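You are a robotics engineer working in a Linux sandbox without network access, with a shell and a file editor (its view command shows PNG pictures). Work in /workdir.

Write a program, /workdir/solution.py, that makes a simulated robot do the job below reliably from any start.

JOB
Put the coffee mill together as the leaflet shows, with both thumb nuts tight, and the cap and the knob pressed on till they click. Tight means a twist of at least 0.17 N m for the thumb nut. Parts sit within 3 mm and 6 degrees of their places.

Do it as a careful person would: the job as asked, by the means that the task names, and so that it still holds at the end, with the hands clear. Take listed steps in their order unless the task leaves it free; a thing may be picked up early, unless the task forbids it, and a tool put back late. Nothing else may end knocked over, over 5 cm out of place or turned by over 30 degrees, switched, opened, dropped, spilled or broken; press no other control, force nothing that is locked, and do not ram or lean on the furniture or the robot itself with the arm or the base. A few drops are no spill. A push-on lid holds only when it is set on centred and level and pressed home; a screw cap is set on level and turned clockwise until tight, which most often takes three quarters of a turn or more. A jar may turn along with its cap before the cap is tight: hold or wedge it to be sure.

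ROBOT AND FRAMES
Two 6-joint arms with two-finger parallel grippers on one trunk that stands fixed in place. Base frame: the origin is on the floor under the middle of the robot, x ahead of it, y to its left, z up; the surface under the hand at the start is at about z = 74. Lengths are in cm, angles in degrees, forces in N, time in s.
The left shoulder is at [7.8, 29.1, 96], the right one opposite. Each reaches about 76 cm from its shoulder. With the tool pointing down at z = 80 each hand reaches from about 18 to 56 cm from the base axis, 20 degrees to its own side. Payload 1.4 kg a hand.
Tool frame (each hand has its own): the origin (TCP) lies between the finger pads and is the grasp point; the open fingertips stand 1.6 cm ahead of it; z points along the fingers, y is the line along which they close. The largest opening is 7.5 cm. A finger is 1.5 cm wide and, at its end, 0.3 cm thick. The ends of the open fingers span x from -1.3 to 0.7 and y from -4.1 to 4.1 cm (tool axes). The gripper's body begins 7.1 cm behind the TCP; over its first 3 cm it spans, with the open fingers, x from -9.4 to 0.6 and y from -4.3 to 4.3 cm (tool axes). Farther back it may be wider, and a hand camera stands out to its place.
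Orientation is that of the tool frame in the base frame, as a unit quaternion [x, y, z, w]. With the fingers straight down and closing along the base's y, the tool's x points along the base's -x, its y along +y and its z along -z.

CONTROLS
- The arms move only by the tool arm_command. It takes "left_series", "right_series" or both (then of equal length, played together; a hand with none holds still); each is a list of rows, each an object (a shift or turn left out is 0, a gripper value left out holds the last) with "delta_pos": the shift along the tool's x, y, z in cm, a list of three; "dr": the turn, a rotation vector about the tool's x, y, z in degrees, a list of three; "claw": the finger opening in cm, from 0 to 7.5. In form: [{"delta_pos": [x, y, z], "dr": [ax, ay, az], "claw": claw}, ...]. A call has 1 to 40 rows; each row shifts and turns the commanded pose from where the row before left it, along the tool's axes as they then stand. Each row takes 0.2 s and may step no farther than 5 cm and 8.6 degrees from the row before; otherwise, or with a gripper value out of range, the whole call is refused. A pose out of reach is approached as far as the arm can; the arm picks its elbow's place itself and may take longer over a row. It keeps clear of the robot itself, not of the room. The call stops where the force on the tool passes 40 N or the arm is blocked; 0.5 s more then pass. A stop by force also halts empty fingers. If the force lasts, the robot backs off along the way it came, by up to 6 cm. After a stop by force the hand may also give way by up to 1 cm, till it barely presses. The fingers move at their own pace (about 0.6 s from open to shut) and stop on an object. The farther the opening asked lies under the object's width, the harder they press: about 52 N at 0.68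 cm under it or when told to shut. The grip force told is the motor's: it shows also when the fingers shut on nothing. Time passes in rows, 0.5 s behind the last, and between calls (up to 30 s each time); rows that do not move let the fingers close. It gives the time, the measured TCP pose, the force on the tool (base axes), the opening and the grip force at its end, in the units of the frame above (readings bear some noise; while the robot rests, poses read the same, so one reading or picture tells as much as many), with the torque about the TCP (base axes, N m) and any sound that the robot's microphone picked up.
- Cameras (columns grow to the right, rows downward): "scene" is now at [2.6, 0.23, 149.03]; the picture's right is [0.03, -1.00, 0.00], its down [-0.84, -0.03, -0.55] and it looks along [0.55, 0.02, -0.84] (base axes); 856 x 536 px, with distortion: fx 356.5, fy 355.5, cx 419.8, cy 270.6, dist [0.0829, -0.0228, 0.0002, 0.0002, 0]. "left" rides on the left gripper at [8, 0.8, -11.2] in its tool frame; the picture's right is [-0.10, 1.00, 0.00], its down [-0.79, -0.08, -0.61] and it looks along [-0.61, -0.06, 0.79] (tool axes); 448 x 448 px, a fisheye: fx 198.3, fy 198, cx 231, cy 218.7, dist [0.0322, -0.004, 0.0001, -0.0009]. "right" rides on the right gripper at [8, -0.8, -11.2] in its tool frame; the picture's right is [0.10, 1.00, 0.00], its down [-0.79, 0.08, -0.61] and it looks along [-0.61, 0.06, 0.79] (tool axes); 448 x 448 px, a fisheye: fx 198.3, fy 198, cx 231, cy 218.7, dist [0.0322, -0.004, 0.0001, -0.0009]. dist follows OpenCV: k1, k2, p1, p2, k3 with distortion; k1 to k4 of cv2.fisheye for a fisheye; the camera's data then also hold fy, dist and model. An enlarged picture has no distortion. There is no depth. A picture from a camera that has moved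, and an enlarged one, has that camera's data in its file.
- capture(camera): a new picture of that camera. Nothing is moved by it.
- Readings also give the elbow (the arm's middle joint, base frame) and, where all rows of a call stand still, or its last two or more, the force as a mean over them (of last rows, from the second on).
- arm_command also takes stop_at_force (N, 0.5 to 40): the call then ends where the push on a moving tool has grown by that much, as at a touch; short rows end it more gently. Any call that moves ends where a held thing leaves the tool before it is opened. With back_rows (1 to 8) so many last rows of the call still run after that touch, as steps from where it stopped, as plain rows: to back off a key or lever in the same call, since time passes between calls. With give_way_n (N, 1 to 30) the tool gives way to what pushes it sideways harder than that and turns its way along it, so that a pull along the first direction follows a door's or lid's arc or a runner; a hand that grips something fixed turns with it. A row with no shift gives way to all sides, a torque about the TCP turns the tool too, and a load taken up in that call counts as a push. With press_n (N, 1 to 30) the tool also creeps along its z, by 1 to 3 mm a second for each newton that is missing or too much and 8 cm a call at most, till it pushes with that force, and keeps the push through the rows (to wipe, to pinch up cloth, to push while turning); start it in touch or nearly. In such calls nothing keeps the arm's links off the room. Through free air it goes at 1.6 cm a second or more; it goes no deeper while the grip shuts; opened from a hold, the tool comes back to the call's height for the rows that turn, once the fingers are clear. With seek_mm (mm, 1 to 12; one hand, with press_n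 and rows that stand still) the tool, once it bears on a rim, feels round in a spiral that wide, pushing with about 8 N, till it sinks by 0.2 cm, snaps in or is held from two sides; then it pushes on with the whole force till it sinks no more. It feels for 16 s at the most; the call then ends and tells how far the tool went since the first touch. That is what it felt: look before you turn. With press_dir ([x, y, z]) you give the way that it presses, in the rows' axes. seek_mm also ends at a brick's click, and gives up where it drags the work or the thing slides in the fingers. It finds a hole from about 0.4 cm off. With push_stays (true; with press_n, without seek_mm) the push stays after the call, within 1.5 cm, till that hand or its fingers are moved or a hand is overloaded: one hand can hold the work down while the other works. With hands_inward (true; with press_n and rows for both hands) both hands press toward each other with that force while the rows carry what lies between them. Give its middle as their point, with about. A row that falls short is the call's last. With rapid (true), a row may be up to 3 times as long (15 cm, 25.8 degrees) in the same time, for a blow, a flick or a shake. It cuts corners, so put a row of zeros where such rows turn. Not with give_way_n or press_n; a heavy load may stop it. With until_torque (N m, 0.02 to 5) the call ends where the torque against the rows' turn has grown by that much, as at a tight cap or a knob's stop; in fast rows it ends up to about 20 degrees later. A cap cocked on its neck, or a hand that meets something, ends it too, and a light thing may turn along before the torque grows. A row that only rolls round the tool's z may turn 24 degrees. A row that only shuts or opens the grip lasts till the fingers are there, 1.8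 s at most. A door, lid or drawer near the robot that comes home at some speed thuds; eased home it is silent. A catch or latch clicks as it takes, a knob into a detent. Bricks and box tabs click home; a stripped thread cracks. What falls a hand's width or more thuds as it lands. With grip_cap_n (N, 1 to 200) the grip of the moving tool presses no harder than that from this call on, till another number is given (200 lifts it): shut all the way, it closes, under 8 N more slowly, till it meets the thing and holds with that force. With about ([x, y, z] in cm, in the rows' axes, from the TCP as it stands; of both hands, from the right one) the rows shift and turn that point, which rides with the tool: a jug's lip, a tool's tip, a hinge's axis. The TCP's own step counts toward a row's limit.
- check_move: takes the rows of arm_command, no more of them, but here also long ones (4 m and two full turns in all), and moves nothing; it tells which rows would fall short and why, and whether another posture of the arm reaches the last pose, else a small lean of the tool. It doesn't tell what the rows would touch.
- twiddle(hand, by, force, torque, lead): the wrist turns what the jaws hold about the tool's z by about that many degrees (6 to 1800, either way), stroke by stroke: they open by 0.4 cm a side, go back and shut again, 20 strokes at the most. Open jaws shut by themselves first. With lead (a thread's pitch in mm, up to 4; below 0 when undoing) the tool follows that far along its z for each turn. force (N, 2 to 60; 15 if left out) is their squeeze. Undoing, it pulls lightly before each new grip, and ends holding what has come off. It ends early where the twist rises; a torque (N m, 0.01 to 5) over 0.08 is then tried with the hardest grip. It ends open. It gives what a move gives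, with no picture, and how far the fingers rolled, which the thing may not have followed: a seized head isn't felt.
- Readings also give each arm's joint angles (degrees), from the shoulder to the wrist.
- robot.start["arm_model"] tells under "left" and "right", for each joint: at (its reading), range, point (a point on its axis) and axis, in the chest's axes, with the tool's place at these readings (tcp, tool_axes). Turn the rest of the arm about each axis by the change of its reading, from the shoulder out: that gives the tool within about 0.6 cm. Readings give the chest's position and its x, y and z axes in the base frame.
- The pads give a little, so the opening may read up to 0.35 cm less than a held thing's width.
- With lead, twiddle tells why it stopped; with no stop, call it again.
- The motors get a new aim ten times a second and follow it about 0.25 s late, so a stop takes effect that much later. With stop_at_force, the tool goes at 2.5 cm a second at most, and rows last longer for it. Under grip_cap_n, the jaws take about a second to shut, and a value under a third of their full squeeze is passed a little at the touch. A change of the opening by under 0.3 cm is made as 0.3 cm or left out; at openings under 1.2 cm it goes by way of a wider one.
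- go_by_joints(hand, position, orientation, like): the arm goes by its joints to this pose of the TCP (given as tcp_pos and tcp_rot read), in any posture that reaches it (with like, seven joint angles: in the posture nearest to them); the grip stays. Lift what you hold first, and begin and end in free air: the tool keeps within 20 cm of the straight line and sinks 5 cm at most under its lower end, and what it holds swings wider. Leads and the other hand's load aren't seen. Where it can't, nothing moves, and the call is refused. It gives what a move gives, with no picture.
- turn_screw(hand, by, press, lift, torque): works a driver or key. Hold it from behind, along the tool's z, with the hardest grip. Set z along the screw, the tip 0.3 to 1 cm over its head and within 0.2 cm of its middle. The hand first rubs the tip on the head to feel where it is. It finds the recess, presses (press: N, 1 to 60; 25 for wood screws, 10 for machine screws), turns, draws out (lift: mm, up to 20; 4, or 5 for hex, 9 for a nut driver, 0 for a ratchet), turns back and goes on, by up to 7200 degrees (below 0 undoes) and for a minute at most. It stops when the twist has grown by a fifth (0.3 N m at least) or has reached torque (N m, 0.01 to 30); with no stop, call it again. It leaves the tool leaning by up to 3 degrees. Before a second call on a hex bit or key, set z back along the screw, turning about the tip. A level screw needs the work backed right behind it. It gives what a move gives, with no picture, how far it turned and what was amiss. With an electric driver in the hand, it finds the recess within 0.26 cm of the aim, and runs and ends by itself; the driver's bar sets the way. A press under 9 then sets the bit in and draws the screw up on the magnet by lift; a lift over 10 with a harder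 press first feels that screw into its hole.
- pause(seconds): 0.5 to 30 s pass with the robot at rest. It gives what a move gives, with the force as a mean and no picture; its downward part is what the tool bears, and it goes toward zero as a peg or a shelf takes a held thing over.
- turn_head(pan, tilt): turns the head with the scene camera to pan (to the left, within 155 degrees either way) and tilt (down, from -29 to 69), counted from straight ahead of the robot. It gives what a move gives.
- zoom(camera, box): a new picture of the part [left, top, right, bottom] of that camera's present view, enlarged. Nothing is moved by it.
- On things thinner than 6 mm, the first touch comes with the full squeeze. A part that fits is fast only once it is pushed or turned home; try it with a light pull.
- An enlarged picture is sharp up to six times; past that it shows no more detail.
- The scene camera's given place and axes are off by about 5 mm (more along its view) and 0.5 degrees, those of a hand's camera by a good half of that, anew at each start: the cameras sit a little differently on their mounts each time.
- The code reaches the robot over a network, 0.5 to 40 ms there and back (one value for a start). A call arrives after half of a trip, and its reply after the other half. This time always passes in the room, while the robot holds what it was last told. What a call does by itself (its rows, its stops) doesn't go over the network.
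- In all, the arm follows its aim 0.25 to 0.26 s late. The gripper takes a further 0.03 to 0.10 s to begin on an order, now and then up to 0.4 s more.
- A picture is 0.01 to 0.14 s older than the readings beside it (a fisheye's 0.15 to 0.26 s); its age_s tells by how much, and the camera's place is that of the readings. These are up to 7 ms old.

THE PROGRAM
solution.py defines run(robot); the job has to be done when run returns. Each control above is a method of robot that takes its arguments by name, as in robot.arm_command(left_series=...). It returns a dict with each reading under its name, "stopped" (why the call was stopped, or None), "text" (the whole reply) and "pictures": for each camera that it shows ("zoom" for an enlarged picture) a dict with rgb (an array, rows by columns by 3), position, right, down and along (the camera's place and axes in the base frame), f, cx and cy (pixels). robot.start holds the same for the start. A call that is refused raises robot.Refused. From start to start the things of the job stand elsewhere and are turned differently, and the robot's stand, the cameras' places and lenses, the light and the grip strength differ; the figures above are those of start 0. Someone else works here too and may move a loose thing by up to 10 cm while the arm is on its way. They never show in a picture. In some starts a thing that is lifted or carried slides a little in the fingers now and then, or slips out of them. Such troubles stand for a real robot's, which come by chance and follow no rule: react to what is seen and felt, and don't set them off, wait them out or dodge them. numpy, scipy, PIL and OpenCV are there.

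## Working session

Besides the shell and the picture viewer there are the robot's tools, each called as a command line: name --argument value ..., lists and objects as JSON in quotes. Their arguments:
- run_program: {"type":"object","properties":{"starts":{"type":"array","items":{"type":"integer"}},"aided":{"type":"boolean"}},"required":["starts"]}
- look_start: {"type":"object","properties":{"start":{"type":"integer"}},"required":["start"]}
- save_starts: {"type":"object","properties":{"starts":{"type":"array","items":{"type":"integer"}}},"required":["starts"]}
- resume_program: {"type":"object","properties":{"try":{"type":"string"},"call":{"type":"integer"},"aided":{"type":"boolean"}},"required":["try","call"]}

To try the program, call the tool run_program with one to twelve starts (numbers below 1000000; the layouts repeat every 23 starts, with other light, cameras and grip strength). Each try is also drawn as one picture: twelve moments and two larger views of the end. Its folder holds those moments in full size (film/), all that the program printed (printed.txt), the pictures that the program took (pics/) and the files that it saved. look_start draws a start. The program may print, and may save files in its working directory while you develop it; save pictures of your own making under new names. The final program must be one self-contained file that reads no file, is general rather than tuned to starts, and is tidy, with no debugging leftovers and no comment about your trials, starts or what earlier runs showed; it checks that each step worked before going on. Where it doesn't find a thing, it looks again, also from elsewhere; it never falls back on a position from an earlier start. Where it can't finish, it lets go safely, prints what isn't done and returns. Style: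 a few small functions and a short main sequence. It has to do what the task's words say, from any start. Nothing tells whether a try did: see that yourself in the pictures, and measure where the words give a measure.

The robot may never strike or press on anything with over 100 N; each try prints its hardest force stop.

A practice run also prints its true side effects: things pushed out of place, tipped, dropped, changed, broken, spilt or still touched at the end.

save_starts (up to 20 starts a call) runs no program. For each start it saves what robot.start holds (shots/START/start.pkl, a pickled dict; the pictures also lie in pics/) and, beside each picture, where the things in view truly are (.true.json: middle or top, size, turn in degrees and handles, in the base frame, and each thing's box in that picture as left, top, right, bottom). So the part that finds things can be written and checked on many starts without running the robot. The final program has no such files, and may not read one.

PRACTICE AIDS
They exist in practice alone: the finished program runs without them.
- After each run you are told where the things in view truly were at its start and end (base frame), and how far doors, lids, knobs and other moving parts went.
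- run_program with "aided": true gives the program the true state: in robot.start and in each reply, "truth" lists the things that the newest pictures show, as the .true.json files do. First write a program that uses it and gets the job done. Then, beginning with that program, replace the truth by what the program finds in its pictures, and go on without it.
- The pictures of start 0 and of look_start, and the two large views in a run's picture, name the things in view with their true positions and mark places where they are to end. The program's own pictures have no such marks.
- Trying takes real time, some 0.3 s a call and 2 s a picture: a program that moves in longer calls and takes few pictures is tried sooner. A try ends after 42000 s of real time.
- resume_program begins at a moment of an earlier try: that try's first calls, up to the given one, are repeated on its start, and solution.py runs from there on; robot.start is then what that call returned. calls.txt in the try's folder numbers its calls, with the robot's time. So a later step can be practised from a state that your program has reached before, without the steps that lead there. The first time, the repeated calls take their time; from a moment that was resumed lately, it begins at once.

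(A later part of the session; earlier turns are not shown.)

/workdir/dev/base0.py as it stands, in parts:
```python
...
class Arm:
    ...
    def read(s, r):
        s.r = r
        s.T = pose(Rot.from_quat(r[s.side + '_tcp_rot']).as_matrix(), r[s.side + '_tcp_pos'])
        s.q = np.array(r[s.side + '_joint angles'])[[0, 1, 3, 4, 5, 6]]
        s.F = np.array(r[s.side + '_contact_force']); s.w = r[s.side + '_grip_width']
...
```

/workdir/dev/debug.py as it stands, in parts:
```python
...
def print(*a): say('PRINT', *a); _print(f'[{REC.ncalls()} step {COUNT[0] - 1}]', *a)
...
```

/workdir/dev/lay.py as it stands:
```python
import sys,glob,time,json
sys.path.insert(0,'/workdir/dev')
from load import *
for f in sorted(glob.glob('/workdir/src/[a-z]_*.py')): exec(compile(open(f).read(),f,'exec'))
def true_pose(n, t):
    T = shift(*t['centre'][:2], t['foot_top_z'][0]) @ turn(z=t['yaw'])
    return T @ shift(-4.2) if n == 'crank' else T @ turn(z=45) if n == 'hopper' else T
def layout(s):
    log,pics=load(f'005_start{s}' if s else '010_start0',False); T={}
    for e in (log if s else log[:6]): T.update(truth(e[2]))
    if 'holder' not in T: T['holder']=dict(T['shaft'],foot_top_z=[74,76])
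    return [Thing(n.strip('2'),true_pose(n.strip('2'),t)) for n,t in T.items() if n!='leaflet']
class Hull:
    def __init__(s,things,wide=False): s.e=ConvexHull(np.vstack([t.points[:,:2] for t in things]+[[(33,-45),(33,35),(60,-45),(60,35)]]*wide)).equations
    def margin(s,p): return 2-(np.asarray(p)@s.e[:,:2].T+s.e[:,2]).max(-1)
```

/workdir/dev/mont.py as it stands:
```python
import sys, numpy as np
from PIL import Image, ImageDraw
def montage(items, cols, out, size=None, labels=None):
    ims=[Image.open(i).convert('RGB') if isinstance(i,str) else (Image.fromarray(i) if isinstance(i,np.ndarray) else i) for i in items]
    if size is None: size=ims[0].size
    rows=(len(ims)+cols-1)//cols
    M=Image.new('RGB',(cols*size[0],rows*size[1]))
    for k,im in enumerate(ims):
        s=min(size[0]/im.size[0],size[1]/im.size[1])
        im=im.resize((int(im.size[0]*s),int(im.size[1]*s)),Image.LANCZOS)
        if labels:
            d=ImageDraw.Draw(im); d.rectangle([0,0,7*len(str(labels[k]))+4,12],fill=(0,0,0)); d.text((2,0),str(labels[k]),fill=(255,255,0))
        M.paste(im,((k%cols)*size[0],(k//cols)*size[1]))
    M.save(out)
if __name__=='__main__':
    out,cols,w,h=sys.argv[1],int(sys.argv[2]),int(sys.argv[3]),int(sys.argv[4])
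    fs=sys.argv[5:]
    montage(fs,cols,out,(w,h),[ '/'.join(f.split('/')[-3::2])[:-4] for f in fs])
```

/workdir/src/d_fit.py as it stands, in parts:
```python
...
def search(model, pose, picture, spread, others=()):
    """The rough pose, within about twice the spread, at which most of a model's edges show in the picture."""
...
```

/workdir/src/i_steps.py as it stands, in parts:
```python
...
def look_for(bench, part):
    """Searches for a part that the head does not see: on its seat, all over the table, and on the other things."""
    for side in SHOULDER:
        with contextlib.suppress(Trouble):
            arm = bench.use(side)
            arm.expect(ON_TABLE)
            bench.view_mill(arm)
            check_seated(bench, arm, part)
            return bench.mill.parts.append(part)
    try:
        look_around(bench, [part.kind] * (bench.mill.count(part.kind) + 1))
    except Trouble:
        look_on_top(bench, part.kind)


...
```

```bash
cd /workdir && cat src/d_fit.py src/g_find.py
```

```text
# ---------------------------------------------------------------- fitting a model to the edges in pictures


def camera_pose(data):
    return np.r_[np.c_[data["right"], data["down"], data["along"], data["position"]], [[0, 0, 0, 1]]]


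class Picture:
    """A picture without distortion, and the pose of its camera."""

    def __init__(self, data, pose=None):
        self.rgb, self.f, self.centre = data["rgb"], data["f"], np.array([data["cx"], data["cy"]])
        self.pose = camera_pose(data) if pose is None else pose
        self.size = np.array(self.rgb.shape[1::-1])
        self.smooth = cv2.GaussianBlur(self.rgb.astype(np.float32), (0, 0), 0.8)
        self.grain = max(0.4, np.median(norm(self.smooth[::5, 2::5] - self.smooth[::5, :-2:5], axis=2)) / 2)

    def pixels(self, points):
        local = (points - self.pose[:3, 3]) @ self.pose[:3, :3]
        return self.centre + self.f * local[..., :2] / np.maximum(local[..., 2:], 0.1)

    def on_level(self, pixels, z):
        rays = (np.asarray(pixels) - self.centre) / self.f @ self.pose[:3, :2].T + self.pose[:3, 2]
        return place(self.pose) + rays * (z - self.pose[2, 3]) / rays[..., 2:]

    def scale(self, point):
        return self.f / max(carry(inv(self.pose), point)[2], 1.0)

    def trace(self, model, pose, others, step):
        """A model's edge pixels, their normals, and how the pixels move with a change of the pose."""
        points, directions = outline(posed(model, pose), place(self.pose), step / self.scale(place(pose)), others)
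        pixels = self.pixels(points)
        inside = ((pixels > 2) & (pixels < self.size - 3)).all(1)
        points, directions, pixels = points[inside], directions[inside], pixels[inside]
        normals = (self.pixels(points + 1e-3 * directions) - pixels) @ [[0, 1], [-1, 0]]
        moves = [axis + 0 * points for axis in np.eye(3)] + [np.cross(np.radians(axis), points - place(pose)) for axis in np.eye(3)]
        flow = np.stack([self.pixels(points + 1e-3 * move) - pixels for move in moves], -1) * 1e3
        return pixels, normals / (norm(normals, axis=1)[:, None] + 1e-12), flow

    def edges_across(self, pixels, normals, reach):
        """Offsets and strengths (0 to 1) of the picture's edges along each normal."""
        offsets = np.arange(-reach - 4.0, reach + 5)
        spots = (pixels[:, None, None] + normals[:, None, None] * offsets[:, None]
                 + (normals @ [[0, 1], [-1, 0]])[:, None, None] * np.linspace(-3, 3, 5)[:, None, None])
        strips = cv2.remap(self.smooth, spots.reshape(len(pixels), -1, 2).astype(np.float32), None, cv2.INTER_CUBIC,
                           borderMode=cv2.BORDER_REPLICATE).reshape(len(pixels), 5, -1, 3)
        across = norm(np.gradient(strips.mean(1), axis=1), axis=2)
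        along = norm(strips[:, 3:].mean(1) - strips[:, :2].mean(1), axis=2)[:, 4:-4] / 4.5
        before, here, after = across[:, 3:-5], across[:, 4:-4], across[:, 5:-3]
        clear = (here - 2 * along - 0.5 * np.minimum(across[:, 1:-7], across[:, 7:-1]) - 0.3 * self.grain).clip(0)
        strength = ((here > before) & (here >= after)) * clear / (clear + 1.5 * self.grain)
        return offsets[4:-4] + 0.5 * (after - before) / (2 * here - before - after).clip(1e-3), strength

    def edge_maps(self, low, high, cell):
        """For eight directions, how edgy each cell of a part of the picture is."""
        fine = max(1.0, cell / 3)
        size = np.maximum(((high - low) / fine).astype(int), 8)
        part = cv2.warpAffine(cv2.GaussianBlur(self.smooth, (0, 0), 0.7 * fine), np.c_[np.eye(2), -low] / fine,
                              tuple(size), borderMode=cv2.BORDER_REPLICATE)
        down, right = np.gradient(part, axis=(0, 1))
        angles = np.arange(8, dtype=np.float32) * np.pi / 8
        steep = np.array([norm(right * np.cos(a) + down * np.sin(a), axis=2) for a in angles])
        clear = (steep - 2 * np.roll(steep, 4, 0) - ndimage.grey_opening(steep, (1, 7, 7)) - 0.5 * self.grain).clip(0)
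        return clear / (clear + 1.0 + self.grain), fine


def search(model, pose, picture, spread, others=()):
    """The rough pose, within about twice the spread, at which most of a model's edges show in the picture."""
    size = np.ptp(picture.pixels(corners(posed(model, pose))), axis=0).clip(20, 500).mean()
    pixels, normals, flow = picture.trace(model, pose, others, max(2.0, size / 25))
    if len(pixels) < 10:
        return pose
    margin = (2.5 * norm(flow * spread, axis=2).max(0) + 0.1 * size).clip(0, 250)
    low, cell = (pixels.min(0) - margin).clip(0), max(1.0, size / 70)
    maps, fine = picture.edge_maps(low, np.minimum(pixels.max(0) + margin, picture.size), cell)
    layers = np.round(np.arctan2(normals[:, 1], normals[:, 0]) * 8 / np.pi).astype(int) % 8
    stir = np.einsum("nki,nkj->ij", flow * spread, flow * spread) / len(pixels)
    random, best = np.random.default_rng(0), np.zeros((1, 6))
    for wander, slack in (1e3, 4), (4, 2), (2, 1), (1, 0.5):
        width = 2 * int(slack * cell / fine * 0.6) + 1
        wide = ndimage.uniform_filter(ndimage.maximum_filter(maps, (1, width, width)), (1, width, width))
        wide -= 0.7 * ndimage.uniform_filter(wide, (1, 4 * width + 9, 4 * width + 9))
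        steps = random.multivariate_normal(np.zeros(6), inv(np.eye(6) + 4 * stir / (wander * cell)**2), 4000)
        tries = np.r_[best, np.resize(best, steps.shape) + steps * (1 if wander > 4 else 0.7)]
        spots = ((pixels - low)[:, :, None] + flow * spread @ tries.T) / fine + 0.5
        rows, columns = spots[:, 1].clip(0, wide.shape[1] - 1).astype(int), spots[:, 0].clip(0, wide.shape[2] - 1).astype(int)
        scores = wide[layers[:, None], rows, columns].mean(0) - 0.002 * (tries**2).sum(1)
        best = tries[np.argsort(-scores)[:int(20 * slack)]]
    return nudged(pose, best[0] * spread)


@dataclass
class Fit:
    pose: np.ndarray
    share: float  # of the model's edge points that were found in the picture
    count: int = 0
    doubt: np.ndarray = None  # the pose's covariance


def refine(model, pose, pictures, spread, others=(), expected=None, reach=6):
    """Draws a model's edges onto the pictures'."""
    expected, share = pose if expected is None else expected, 0.0
    stiffness = np.diag(np.maximum(spread, 1e-4)**-2.0)
    for blurs in np.geomspace(reach / 2, 0.7, 18).reshape(3, 6):
        traces = [(picture, *picture.trace(model, pose, others, 4)) for picture in pictures]
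        found = [(*picture.edges_across(pixels, normals, reach), np.einsum("nk,nkj->nj", normals, flow))
                 for picture, pixels, normals, flow in traces if len(pixels) > 5]
        if not found:
            return Fit(pose, 0.0)
        offsets, strength, slopes = (np.vstack(column) for column in zip(*found))
        change, pull = np.zeros(6), gap(pose, expected)
        for blur in np.repeat(blurs, 3):
            miss = offsets - (slopes @ change)[:, None]
            weights = strength * np.exp(-0.5 * (miss / blur)**2)
            weights /= weights.sum(1, keepdims=True) + 0.25
            normal = 0.3 * slopes.T * weights.sum(1) @ slopes + stiffness
            change = np.linalg.solve(normal, 0.3 * slopes.T @ (weights * offsets).sum(1) + stiffness @ pull)
        pose, share = nudged(pose, change), (2 * strength * np.exp(-0.5 * miss**2)).max(1).clip(0, 1).mean()
    return Fit(pose, float(share), len(offsets), inv(normal) * len(offsets) / 40)


def locate(model, pose, picture, spread, others=()):
    spread = np.asarray(spread, float)
    return refine(model, search(model, pose, picture, spread, others), [picture], spread, others, pose)


# ---------------------------------------------------------------- finding things on the table


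def overview(robot, skew, table):
    """A view of the whole table, put together from six enlarged pictures of the head's camera."""
    def enlarge(points):
        part = zoom(robot, "scene", skew @ pose, points)
        return Picture(part, skew @ camera_pose(part))

    robot.turn_head(pan=0, tilt=58)
    pose = camera_pose(robot.capture(camera="scene")["pictures"]["scene"])
    whole = {"rgb": np.zeros((840, 2020, 3), np.uint8), "f": 1000, "cx": 1010, "cy": 430}
    for x, y in itertools.product((-0.66, 0.66, 0), (-0.21, 0.19)):
        tile = zoom(robot, "scene", pose, carry(pose, [[x, y - 0.235, 1], [x, y + 0.235, 1]]))
        warp = lens_matrix(whole) @ (inv(pose) @ camera_pose(tile))[:3, :3] @ inv(lens_matrix(tile))
        cv2.warpPerspective(tile["rgb"], warp, (2020, 840), whole["rgb"], borderMode=cv2.BORDER_TRANSPARENT)
    return View(Picture(whole, skew @ pose), enlarge, table)


def lens_matrix(data):
    return np.array([[data["f"], 0, data["cx"]], [0, data["f"], data["cy"]], [0, 0, 1]])


def silhouette(picture, shapes, low=(0, 0), size=None):
    """The pixels that the shapes cover, in the whole picture or in a part of it."""
    canvas = np.zeros((picture.size if size is None else size)[::-1], np.uint8)
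    for shape, pose in shapes:
        for piece in shape.pieces:
            pixels = 8 * (picture.pixels(carry(pose, piece)) - low)
            cv2.fillConvexPoly(canvas, cv2.convexHull(pixels.astype(np.int32)), 1, shift=3)
    return canvas


def disc(radius):
    return cv2.getStructuringElement(cv2.MORPH_ELLIPSE, (2 * radius + 1,) * 2)


def opened(mask, radius):
    return cv2.morphologyEx(np.uint8(mask), cv2.MORPH_OPEN, disc(radius))


def closed(mask, radius):
    return cv2.morphologyEx(np.uint8(mask), cv2.MORPH_CLOSE, disc(radius))


class Table:
    """The table's top: the smallest rectangle around some points on it."""

    def __init__(self, points):
        self.sides = ConvexHull(cv2.boxPoints(cv2.minAreaRect(np.float32(points)))).equations

    def margin(self, spots):
        return -(np.asarray(spots) @ self.sides[:, :2].T + self.sides[:, 2]).max(-1)


TINTS = {"case": (0.53, 0.3, -0.7), "lid": (0.56, 0.35, -0.8), "drawer": (0.3, 0.36, -0.45), "holder": (0.22, 0.35, -0.2),
         "knob": (0.22, 0.35, 0), "hopper": (0.36, 0.78, -0.85), "nut": (0.37, 0.82, -0.9), "cap": (0.3, 0.7, -0.75),
         "ring": (0.02, 0, -1.1), "crank": (0.02, 0, -1.35), "shaft": (0.04, 0, -0.7), "spacer": (0.06, 0.1, -0.4),
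         "leaflet": (0, 0, 0.3)}  # against the table, as logarithms: red over green, green over blue, and brightness
FOUND = 0.48  # the least rating
TURNS = {"case": range(0, 90, 8), "holder": range(0, 90, 10), "hopper": range(0, 180, 8), "crank": range(0, 360, 8),
         "drawer": range(0, 360, 10), "leaflet": range(-70, 71, 10)}


class View:
    """A picture of the table, with masks of the coloured things, the grey things and the print on it."""

    def __init__(self, picture, enlarge, table=None):
        self.picture, self.enlarge, self.hidden = picture, enlarge, []
        self.tints = np.log(picture.smooth + 5) @ np.float32([[1, 0, 1 / 3], [-1, 1, 1 / 3], [0, -1, 1 / 3]])
        spots = picture.on_level(np.moveaxis(np.indices(picture.size[::-1])[::-1], 0, -1), TABLE)[..., :2]
        ahead, warmth, light = (np.abs(spots - [48, 0]) < [22, 40]).all(-1), self.tints[..., :2].sum(-1), self.tints[..., 2]
        plain = (steps(light, 0.8) < 0.018) & (steps(warmth, 2) < 0.012)
        warmth -= np.median(warmth[ahead & plain & (warmth < 0.6)])
        regions = cv2.connectedComponents(opened(plain & (np.abs(cv2.blur(warmth, (7, 7))) < 0.11), 5))[1]
        sizes = np.bincount(regions[ahead], minlength=2)[1:]
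        self.table = table or Table(spots[np.isin(regions, 1 + np.flatnonzero(sizes >= 0.15 * sizes.max()))])
        self.open = np.float32(self.table.margin(spots[::4, ::4]) > -1.5).repeat(4, 0).repeat(4, 1) * (spots[..., 0] > STAND_FRONT + 1.6)
        dark, coloured = cv2.morphologyEx(light, cv2.MORPH_CLOSE, np.ones((70, 70))) - light > 0.9, warmth > 0.42
        grey = closed(dark | (steps(light, 0.8) > 0.04), 4) & ~coloured
        self.masks = {kind: coloured if tint[0] > 0.1 else grey for kind, tint in TINTS.items()}
        self.masks["leaflet"] = opened(closed((steps(light, 0.8) > 0.025) | coloured, 30) * self.open, 50)

    def marks(self, kind):
        """For each pixel: 1 if it may show such a thing, -1 if not, and 0 if it is hidden or off the table."""
        return np.where(self.masks[kind], self.open, -self.open)

    def hide(self, shapes):
        self.open *= 1 - cv2.dilate(silhouette(self.picture, shapes), disc(3))
        self.hidden += shapes

    def stencil(self, thing):
        """Where a thing's box begins in the picture, the pixels of it that the thing covers, and a band around them."""
        pixels = self.picture.pixels(corners(thing.shapes)).clip(-200, self.picture.size + 50)
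        low, high = np.array([pixels.min(0) - 12, pixels.max(0) + 12], int)
        away = cv2.distanceTransform(1 - silhouette(self.picture, thing.shapes, low, high - low), cv2.DIST_L2, 3)
        return low, away == 0, (away > 2) & (away < 11)

    def match(self, thing, marks, reach):
        """Shifts a thing within a reach (pixels) to where its shape suits the marks best, and gives the score."""
        low, inside, band = self.stencil(thing)
        weights = np.float32(inside - band * min(1.0, inside.sum() / (band.sum() + 1)))
        scores = cv2.matchTemplate(cut(marks, low - reach, np.add(inside.shape[::-1], 2 * reach)), weights, cv2.TM_CCORR)
        middle = corners(thing.shapes).mean(0)
        moved = self.picture.on_level(self.picture.pixels(middle) + cv2.minMaxLoc(scores)[3] - reach, middle[2])
        thing.pose = shift(*moved - middle) @ thing.pose
        return scores.max() / min(inside.sum() + 1, 30000)

    def rate(self, thing):
        """Fits a thing to the edges, and tells how well (up to 1) its edges, its shape and its colour agree."""
        marks = self.marks(thing.kind)
        self.match(thing, marks, 10)
        spread = [1, 1, 0.1, 1, 1, 3] if thing.kind == "leaflet" else [0.3, 0.3, 0.02, 0.1, 0.1, 5]
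        fit = locate(thing.model, thing.pose, self.picture, spread, self.hidden)
        thing.pose = fit.pose
        low, inside, band = self.stencil(thing)
        tints, shown, marks = (cut(image, low, inside.shape[::-1]) for image in (self.tints, self.open, marks))
        own, beside = inside & (shown > 0), band & (marks < 0)
        if own.sum() <= 0.3 * inside.sum() or not beside.any():
            return 0
        off = np.median(tints[own], axis=0) - np.median(tints[beside], axis=0) - TINTS[thing.kind]
        shape = (marks[inside].mean() - marks[band].mean()) / 2 * (inside.sum() / own.sum())**0.5
        return (fit.share + shape) / 2 - np.sum((off * [1.6, 0.8, 0.25])**2)

    def candidates(self, kind, rest):
        """Rated things of a kind, at rest in one way, from the patches of marks that look most like that."""
        def good_turns(spot, size=(0, 0)):
            things = [Thing(kind, standing(*spot[:2], angle) @ rest) for angle in turns]
            reach = np.maximum(size, max(self.stencil(things[0])[1].shape)) // 2
            return leading([(self.match(thing, marks, reach), thing) for thing in things], 0.2)

        marks, turns, found = self.marks(kind), ROUND if tilt(rest) else TURNS.get(kind, [0]), []
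        for left, top, width, height, area in cv2.connectedComponentsWithStats(opened(marks > 0, 2))[2][1:]:
            spot = self.picture.on_level([left + width / 2, top + height / 2], TABLE + Thing(kind, rest).middle[2])
            if area > 0.15 * self.stencil(Thing(kind, standing(*spot[:2]) @ rest))[1].sum():
                found.append(good_turns(spot, [width, height])[0])
        things = [thing for _, rough in leading(found, 0.6)[:4] for _, thing in good_turns(place(rough.pose @ inv(rest)))]
        return [(self.rate(thing), thing) for thing in things]

    def look_closer(self, kind, spots, spread, doubted, taken=()):
        """The part, at rest near one of the spots and off the points that are taken, that explains the most edges; or None."""
        def evidence(fit):
            thing, whole = Thing(kind, fit.pose), len(picture.trace(MODEL[kind], fit.pose, (), 4)[0])
            if fit.count < 0.6 * whole or len(close_to(thing.middle[None], np.reshape(taken, (-1, 3)), 0.6)):
                return 0
            return fit.count * (fit.share - LEAST_SHARE - 0.05 * len(spots)**0.65 - distrust(thing, doubted) / 3)

        lays = [turn(z=angle) @ rest for rest in rests(kind) for angle in ROUND[::2]]
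        things = [Thing(kind, shift(*spot) @ lay) for spot in spots for lay in lays]
        picture = self.enlarge(around(np.vstack([corners(thing.shapes) for thing in things]), 1.5))
        best = max((locate(MODEL[kind], thing.pose, picture, [spread, spread, 0.02, 0.1, 0.1, 10], self.hidden) for thing in things), key=evidence)
        leaning = locate(MODEL[kind], shift(z=0.4) @ best.pose, picture, [0.4, 0.4, 0.2, 7, 7, 4], self.hidden)
        best = leaning if leaning.share > max(best.share, LEAST_SHARE) + 0.15 else best
        return Thing(kind, best.pose) if evidence(best) > 0 else None


def leading(scored, within):
    """Those pairs of a score and a thing that come within so much of the best, the best first."""
    scored = sorted(scored, key=lambda pair: -pair[0])
    return [pair for pair in scored if pair[0] > scored[0][0] - within]


def cut(image, low, size):
    return cv2.warpAffine(image, np.c_[np.eye(2), -low], tuple(size))


def steps(image, blur):
    """How steeply an image changes at its sharp edges; soft shadows count for little."""
    steep = np.hypot(*np.gradient(cv2.GaussianBlur(image, (0, 0), blur)))
    return cv2.morphologyEx(steep, cv2.MORPH_TOPHAT, disc(int(3 + 2 * blur)))


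def alike(thing, other):
    change = inv(thing.pose) @ other.pose
    turned_by = norm(rotvec(change)) if thing.kind in TURNS else tilt(change)
    return thing.kind == other.kind and norm(place(change)) < 1.2 and turned_by < 45


def overlap(thing, other):
    return KDTree(other.points).query(thing.points)[0].mean() < 1.2


def distrust(thing, doubted):
    return 0.03 * lying(thing) + 0.12 * sum(alike(thing, other) for other in doubted)


def find(view, kinds, fallen=False, known=(), doubted=()):
    """The best-rated things of these kinds in a view, which then hides them. Known things stay unless better ones show."""
    rated = [(score - distrust(thing, doubted), thing) for kind in sorted(set(kinds)) for rest in rests(kind, fallen)[:2]
             for score, thing in view.candidates(kind, rest)]
    found, checked, kinds = [], {kind: [] for kind in kinds}, list(kinds)
    for score, thing in leading(rated + [(FOUND + 0.12, thing) for thing in known], 1):
        if score < FOUND or thing.kind not in kinds or any(overlap(thing, other) for other in found + checked[thing.kind]):
            continue
        same = next((other for other in known if alike(thing, other)), None)
        if same:
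            thing, same.pose = same, same.pose if askew(same) else thing.pose
        elif fallen:
            checked[thing.kind].append(thing)
            thing = view.look_closer(thing.kind, [(*place(thing.pose @ inv(rest_of(thing)))[:2], TABLE)], 0.5, doubted)
        if thing:
            found.append(thing)
            kinds.remove(thing.kind)
            view.hide(thing.shapes)
    return found


def face_case(case, pictures):
    """Gives the case the quarter turn with which its edges and its yellow name plate suit the pictures best."""
    def support(angle, picture):
        fit = locate(case.model, case.pose @ turn(z=angle), picture, [0.5, 0.5, 0.5, 0.5, 0.5, 2])
        points = carry(fit.pose, [(x, -5.82, z) for x in np.linspace(-2, 2, 9) for z in (6.4, 5.6)])
        pixels = picture.pixels(points).astype(int)
        if len(in_sight(points, place(picture.pose), posed(case.model, fit.pose))) < len(points) or (pixels % picture.size != pixels).any():
            return fit.count * (fit.share - 0.4)
        plate, wood = np.median((np.log(picture.smooth[pixels[:, 1], pixels[:, 0]] + 5) @ [-1, 2, -1]).reshape(-1, 2), axis=0)
        return fit.count * (fit.share - 0.4 + np.clip(plate - wood - 0.35, -0.1, 0.3))

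    case.pose = case.pose @ turn(z=max(ROUND[::6], key=lambda angle: sum(support(angle, picture) for picture in pictures)))
```

```bash
cd /workdir && for s in 303 300; do echo == $s; grep "PRINT" runs/043_start$s/log.txt | grep -v "closer: no" | sed 's/PRINT //; s/Trouble: //' | cut -c1-125 | uniq -f2 | head -24; done
```

```text
== 303
[37 100s] the knob is not where it should be
[48 109s] closer knob [41.1, -9.4, 75.5] tilt 71 axis 160 share 0.92
[80 232s] closer knob [43.9, 5.7, 75.7] tilt 0 axis 30 share 0.90
[104 324s] TEST DROP shaft z8 [([54, -5, 75], 96)]
[115 331s] closer shaft [53.9, -5.2, 75.3] tilt 96 axis 69 share 0.63
[143 428s] closer shaft [44.0, -41.9, 75.3] tilt 96 axis -88 share 0.60
[181 560s] TEST DROP ring z5 [([27, -35, 75], 180)]
[191 566s] closer ring [27.0, -35.3, 75.4] tilt 0 axis 122 share 0.67
[229 708s] TEST DROP hopper z19 []
[300 932s] the hopper is nowhere to be seen
[428 1497s] GIVE UP hopper
[439 1520s] TEST DROP nut z3 []
[449 1529s] closer nut [56.5, 8.9, 74.7] tilt 0 axis 36 share 0.97
[512 1712s] TEST DROP lid z3 []
[522 1720s] closer lid [51.3, 16.0, 74.9] tilt 0 axis 160 share 0.87
[547 1806s] the lid is not where it should be
[617 2016s] the lid is nowhere to be seen
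[744 2497s] GIVE UP lid
[756 2528s] TEST DROP spacer z14 []
[766 2535s] closer spacer [47.5, -14.5, 74.5] tilt 0 axis 125 share 0.78
[788 2610s] the spacer is not where it should be
[857 2843s] closer spacer [36.1, -3.0, 84.2] tilt 90 axis -99 share 0.74
[857 2843s] no arm can pick up the spacer
[889 2969s] STEP FAILED
== 300
[128 328s] TEST DROP ring z4 [([39, -27, 75], 0)]
[138 335s] closer ring [39.2, -26.7, 75.4] tilt 0 axis 153 share 0.81
[177 480s] TEST DROP hopper z13 [([56, 14, 76], 0)]
[187 488s] closer hopper [55.4, 13.7, 76.3] tilt 0 axis -46 share 0.88
[226 660s] the hopper does not go on
[227 670s] the left arm met something on its way
[231 684s] STEP FAILED
[239 702s] the hopper is not where it should be
[244 718s] the left arm met something on its way
[252 746s] the hand did not get to its place
[266 789s] STEP FAILED
[270 801s] the case is not where it should be
[273 805s] the hopper is not where it should be
[281 836s] the hand did not get to its place
[325 968s] TEST DROP nut z16 [([65, 14, 75], 0), ([44, -6, 75], 0)]
[335 976s] closer nut [44.3, -6.2, 74.7] tilt 0 axis -24 share 0.98
[338 1017s] the nut is not where it should be
[338 1017s] STEP FAILED
[349 1044s] TEST DROP lid z7 [([60, 28, 75], 0)]
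[359 1052s] closer lid [59.5, 28.0, 74.9] tilt 0 axis 28 share 0.85
[360 1052s] closer nut [67.2, 20.3, 74.7] tilt 0 axis 20 share 0.97
[382 1135s] the lid is not where it should be
[441 1303s] the lid is nowhere to be seen
[546 1692s] GIVE UP lid
```

```bash
cd /workdir && awk -F'[[ ]' '$2>=196 && $2<=231' runs/043_start300/log.txt | cut -c1-130 | sed 's/  */ /g' | tail -28; python dev/calls.py 043_start300 224 231 hopper shaft | cut -c1-200
```

```text
[197 558s] watch l case 0.78 [-0.02 -0.37 0.51 -0.14 -0.36 -0.21] [0.1, 0.4, 0.1, -4.2, 1.2, -0.7, -1.7, 0.5, 0.5, 0.1, -0.0, 0
[198 561s] ease settle [-0.37 0.36 -1.08 1.27 1.51 0.26]
[199 564s] ease settle [-0.06 0.07 -0.11 -0.03 0.29 -0.03]
[200 564s] see_load l hopper 0.80 [ 0.03 -0.08 -0.58 -0.10 -0.08 2.78] 
[201 564s] watch l case 0.85 [ 0.05 0.16 0.21 0.03 -0.07 0.10] [0.2, 0.6, 0.6, -4.5, 1.2, -0.8, -1.6, 0.6, 0.6, 0.2, -0.2, 0
[202 567s] ease settle [-0.08 -0.07 0.12 -0.01 -0.01 -0.01]
[203 570s] ease settle [ 0.03 -0.06 0.08 0.16 0.04 0.07]
[204 572s] ease settle [ 0.04 -0.07 -0.06 0.09 0.04 -0.11]
[205 574s] ease settle [-0.05 0.00 -0.26 0.06 0.25 -0.03]
[206 578s] ease slide_home [ 0.03 -0.00 0.23 -0.04 -0.31 -0.07]
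[207 581s] ease slide_home [ 0.04 0.02 0.16 -0.05 -0.25 0.08]
[208 584s] ease slide_home [-0.02 -0.01 0.20 -0.18 -0.07 -0.08]
[209 587s] ease slide_home [-0.02 -0.16 0.71 -0.43 -0.15 0.01]
[209 587s] FEEL at [0.13 0.15 2.45]
[226 660s] PRINT Trouble: the hopper does not go on
[226 660s] put down [55.45 13.60 74.00] -68
[227 670s] PRINT Trouble: the left arm met something on its way
[227 670s] put down [55.45 13.60 74.00] -68
[228 673s] PRINT Trouble: the left arm met something on its way
[228 673s] put down [55.45 13.60 74.00] -68
[229 676s] PRINT Trouble: the left arm met something on its way
[229 676s] put down [55.45 13.60 74.00] -68
[230 680s] PRINT Trouble: the left arm met something on its way
[230 680s] put down [55.45 13.60 74.00] -68
[231 684s] PRINT Trouble: the left arm met something on its way
[231 684s] PRINT STEP FAILED
[231 684s] STEP 5 the first nut
224 l 20 [49.8, 2.4, 90.7] [-3, -1, -1] 0.78 
225 l 20 [49.8, 2.2, 90.8] [6, -2, 3] 0.78 
226 l 12 [49.4, 2.6, 97.6] [0, 0, -4] 0.78 
227 l 35 [57.4, 12.9, 84.8] [2, -1, 2] 0.78 
228 l 12 [57.8, 13.7, 84.8] [2, 0, 2] 0.78 
229 l 12 [57.9, 14.4, 84.8] [2, 1, 3] 0.78 
230 l 12 [57.6, 14.7, 84.8] [2, 1, 4] 0.78 
231 l 11 [57.6, 14.7, 84.8] [-1, 1, 1] 0.78 
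```

```bash
cd /workdir && awk -F'[[ ]' '$2>=187 && $2<=196' runs/043_start300/log.txt | cut -c1-130 | sed 's/  */ /g' | tail -12; python dev/calls.py 043_start300 193 223 hopper shaft case| cut -c1-260 | awk 'NR<10 || NR%4==0';  python dev/mont.py /tmp/m.png 4 390 390 runs/043_start300/v0195.jpg runs/043_start300/v0200.jpg runs/043_start300/v0201.jpg runs/043_start300/v0239.jpg; ls runs/043_start300 | grep "v02[0-4]\|v019"
```

```text
[187 488s] PRINT closer hopper [55.4, 13.7, 76.3] tilt 0 axis -46 share 0.88
[187 488s] SURVEY case(49.5,1.6,-140) drawer(37.6,18.7,-159) lid(51.1,48.0) hopper(55.4,13.7,-68) nut(38.1,-6.1) nut(64.3,14.1) ca
[187 488s] pick left hopper [55.37 13.75 74.00] lean 46 w 1.9 q [-14.00 44.00 100.00 -4.00 16.00 18.00]
[189 537s] watch l hopper 0.83 [ 0.09 -0.29 -0.00 0.00 -0.00 -0.36] [0.1, 0.4, 0.1, -4.1, 1.2, -0.7, -1.6, 0.5, 0.5, 0.2, -0.1,
[190 541s] ease settle [0.00 0.03 0.01 0.10 0.06 0.13]
[191 541s] watch l hopper 0.81 [0.01 0.14 0.01 0.08 0.07 0.36] [0.2, 0.4, 0.1, -4.1, 1.2, -0.7, -1.7, 0.5, 0.5, 0.2, -0.1, 0.0]
[192 544s] ease reach_down [-0.06 0.04 0.00 0.16 0.02 0.09]
[193 545s] grip (0,) 1.74
[195 547s] see_load l hopper 0.83 [ 0.05 -0.05 -0.05 -0.55 -1.12 5.12] 
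193 l 2 [55.3, 14.1, 77.7] [0, 1, 0] 1.74 
194 l 7 [54.2, 14.3, 80.5] [0, 0, -3] 1.71 
195 see_load hopper 0.83 [54.2, 13.9, 76.7] -63 [0.0, -0.1, -0.0, -0.6, -1.1, 5.1] ('hopper', [54.3, 13.9, 78.9], 72.0, 2) ('shaft', [49.5, 1.5, 86.1], -53.0, 0) ('case', [49.4, 1.5, 79.7], -140.0, 0)
196 l 40 [49.3, 3.1, 97.7] [-1, 0, -2] 1.71 
197 watch case 0.78 [49.5, 1.2, 74.1] -140 [-0.0, -0.4, 0.5, -0.1, -0.4, -0.2] ('hopper', [49.1, 2.2, 95.3], 43.0, 3) ('shaft', [49.4, 1.5, 86.1], -53.0, 0) ('case', [49.4, 1.5, 79.7], -140.0, 0)
198 l 12 [49.3, 2.6, 96.6] [-1, 0, -2] 1.71 
199 l 11 [49.6, 2.3, 97.5] [0, 0, -3] 1.71 
200 see_load hopper 0.8 [49.4, 1.3, 92.8] -93 [0.0, -0.1, -0.6, -0.1, -0.1, 2.8] ('hopper', [49.4, 1.3, 95.2], 42.0, 0) ('shaft', [49.4, 1.5, 86.1], -53.0, 0) ('case', [49.4, 1.5, 79.7], -140.0, 0)
201 watch case 0.85 [49.5, 1.5, 73.9] -140 [0.0, 0.2, 0.2, 0.0, -0.1, 0.1] ('hopper', [49.4, 1.3, 95.2], 42.0, 0) ('shaft', [49.4, 1.5, 86.1], -53.0, 0) ('case', [49.4, 1.5, 79.7], -140.0, 0)
204 l 9 [49.7, 2.4, 97.6] [0, 0, -1] 1.71 
208 l 13 [49.7, 2.3, 92.0] [0, 0, -2] 1.71 
212 l 18 [49.7, 2.3, 90.7] [-2, 1, -1] 0.78 
216 l 18 [49.7, 2.3, 90.7] [-3, 1, -1] 0.78 
220 l 20 [49.8, 2.3, 90.8] [5, -2, 2] 0.78 
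v0191.jpg
v0195.jpg
v0197.jpg
v0200.jpg
v0201.jpg
v0234.jpg
v0239.jpg
v0242.jpg
v0248.jpg
```

View /tmp/m.png

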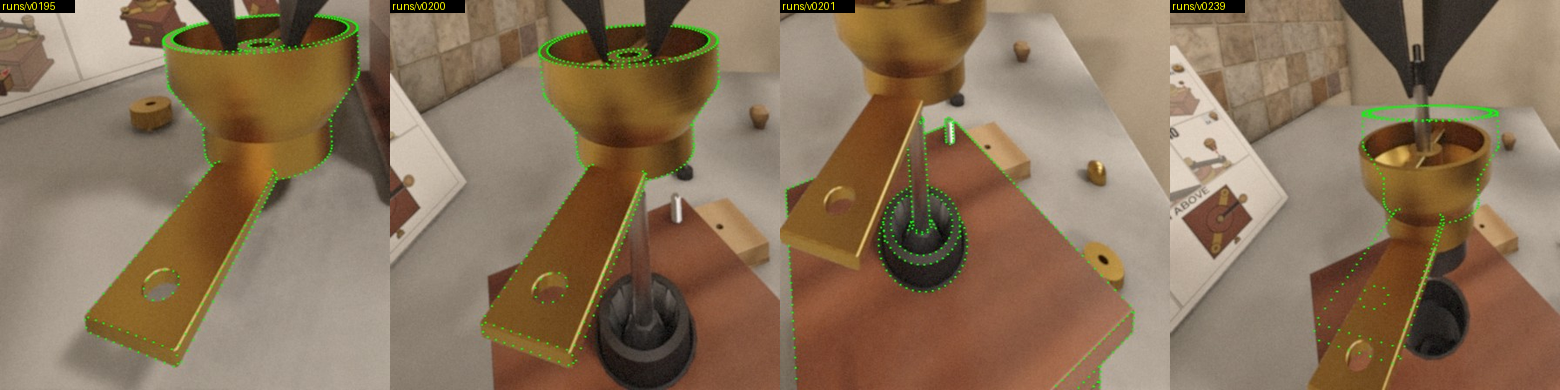

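```bash
cd /workdir && cat > tmp/t30.py <<'EOF'
import glob,re,numpy as np,sys,collections
tot=collections.Counter()
for f in sorted(glob.glob('/workdir/runs/0[2-4]*/log.txt')):
    t=open(f).read()
    for s in t.split('STEP ')[1:]:
        L=s.split('\n'); name=L[0][:22]
        for i,l in enumerate(L):
            if ' pick ' in l: tot[l.split()[4]]+=1
            m=re.search(r'see_load . (\w+) ([\d.]+) \[([^\]]*)\]',l)
            if m and float(m.group(2))>.5:
                g=np.array(m.group(3).split(),float)
                if g[2]<-.35:
                    rest=[x.split('PRINT')[1][:42] for x in L[i:] if 'PRINT' in x and 'closer' not in x][:2]
                    print(f.split('/')[-2],m.group(1),g[2],'tilt',round(np.hypot(*g[3:5])),'feel',sum('FEEL' in x for x in L[i:]),*rest)
    if 'slipped' in t: print('   SLIP',f.split('/')[-2],re.findall(r'the (\w+) slipped',t))
print(tot)
EOF
python tmp/t30.py | sed 's/Trouble: //g; s/start//' | cut -c1-130
```

```text
   SLIP 027_2 ['spacer']
   SLIP 029_7 ['ring']
   SLIP 036_29 ['nut', 'lid']
   SLIP 039_81 ['nut', 'hopper']
039_98 drawer -1.83 tilt 1 feel 2
040_208 shaft -0.36 tilt 3 feel 1  TEST LAID shaft [56.0, -12.0] ti
040_211 shaft -0.44 tilt 3 feel 1  TEST LAID shaft [47.0, -39.0] ti  the shaft does not go on
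   SLIP 040_211 ['nut']
   SLIP 040_217 ['crank']
041_101 hopper -0.39 tilt 2 feel 0
   SLIP 041_101 ['nut']
   SLIP 041_211 ['ring', 'hopper']
041_213 shaft -1.6 tilt 1 feel 0  LAID shaft [44.0, -30.0]  RAKE shaft
043_101 shaft -2.79 tilt 1 feel 0
043_300 hopper -0.58 tilt 0 feel 1  the hopper does not go on  the left arm met something on it
   SLIP 043_300 ['crank']
043_302 hopper -0.56 tilt 1 feel 0
045_101 hopper -0.62 tilt 0 feel 0
046_400 drawer -0.42 tilt 6 feel 4  bias 0 FAILED  bias 0.3 in after 23
046_401 drawer -0.36 tilt 3 feel 2  bias -0.3 in after 14  bias 0.5 in after 7
047_400 hopper -0.58 tilt 1 feel 0
047_401 drawer -0.4 tilt 0 feel 3  bias 0.5 FAILED  bias -0.5 FAILED
048_117 shaft -1.45 tilt 1 feel 0
048_117 hopper -0.54 tilt 1 feel 0
048_117 drawer -1.49 tilt 1 feel 0
048_117 drawer -0.36 tilt 4 feel 0
   SLIP 048_117 ['nut']
Counter({'nut': 172, 'drawer': 124, 'spacer': 87, 'crank': 84, 'ring': 83, 'hopper': 79, 'shaft': 75, 'lid': 62, 'cap': 60, 'knob'
```

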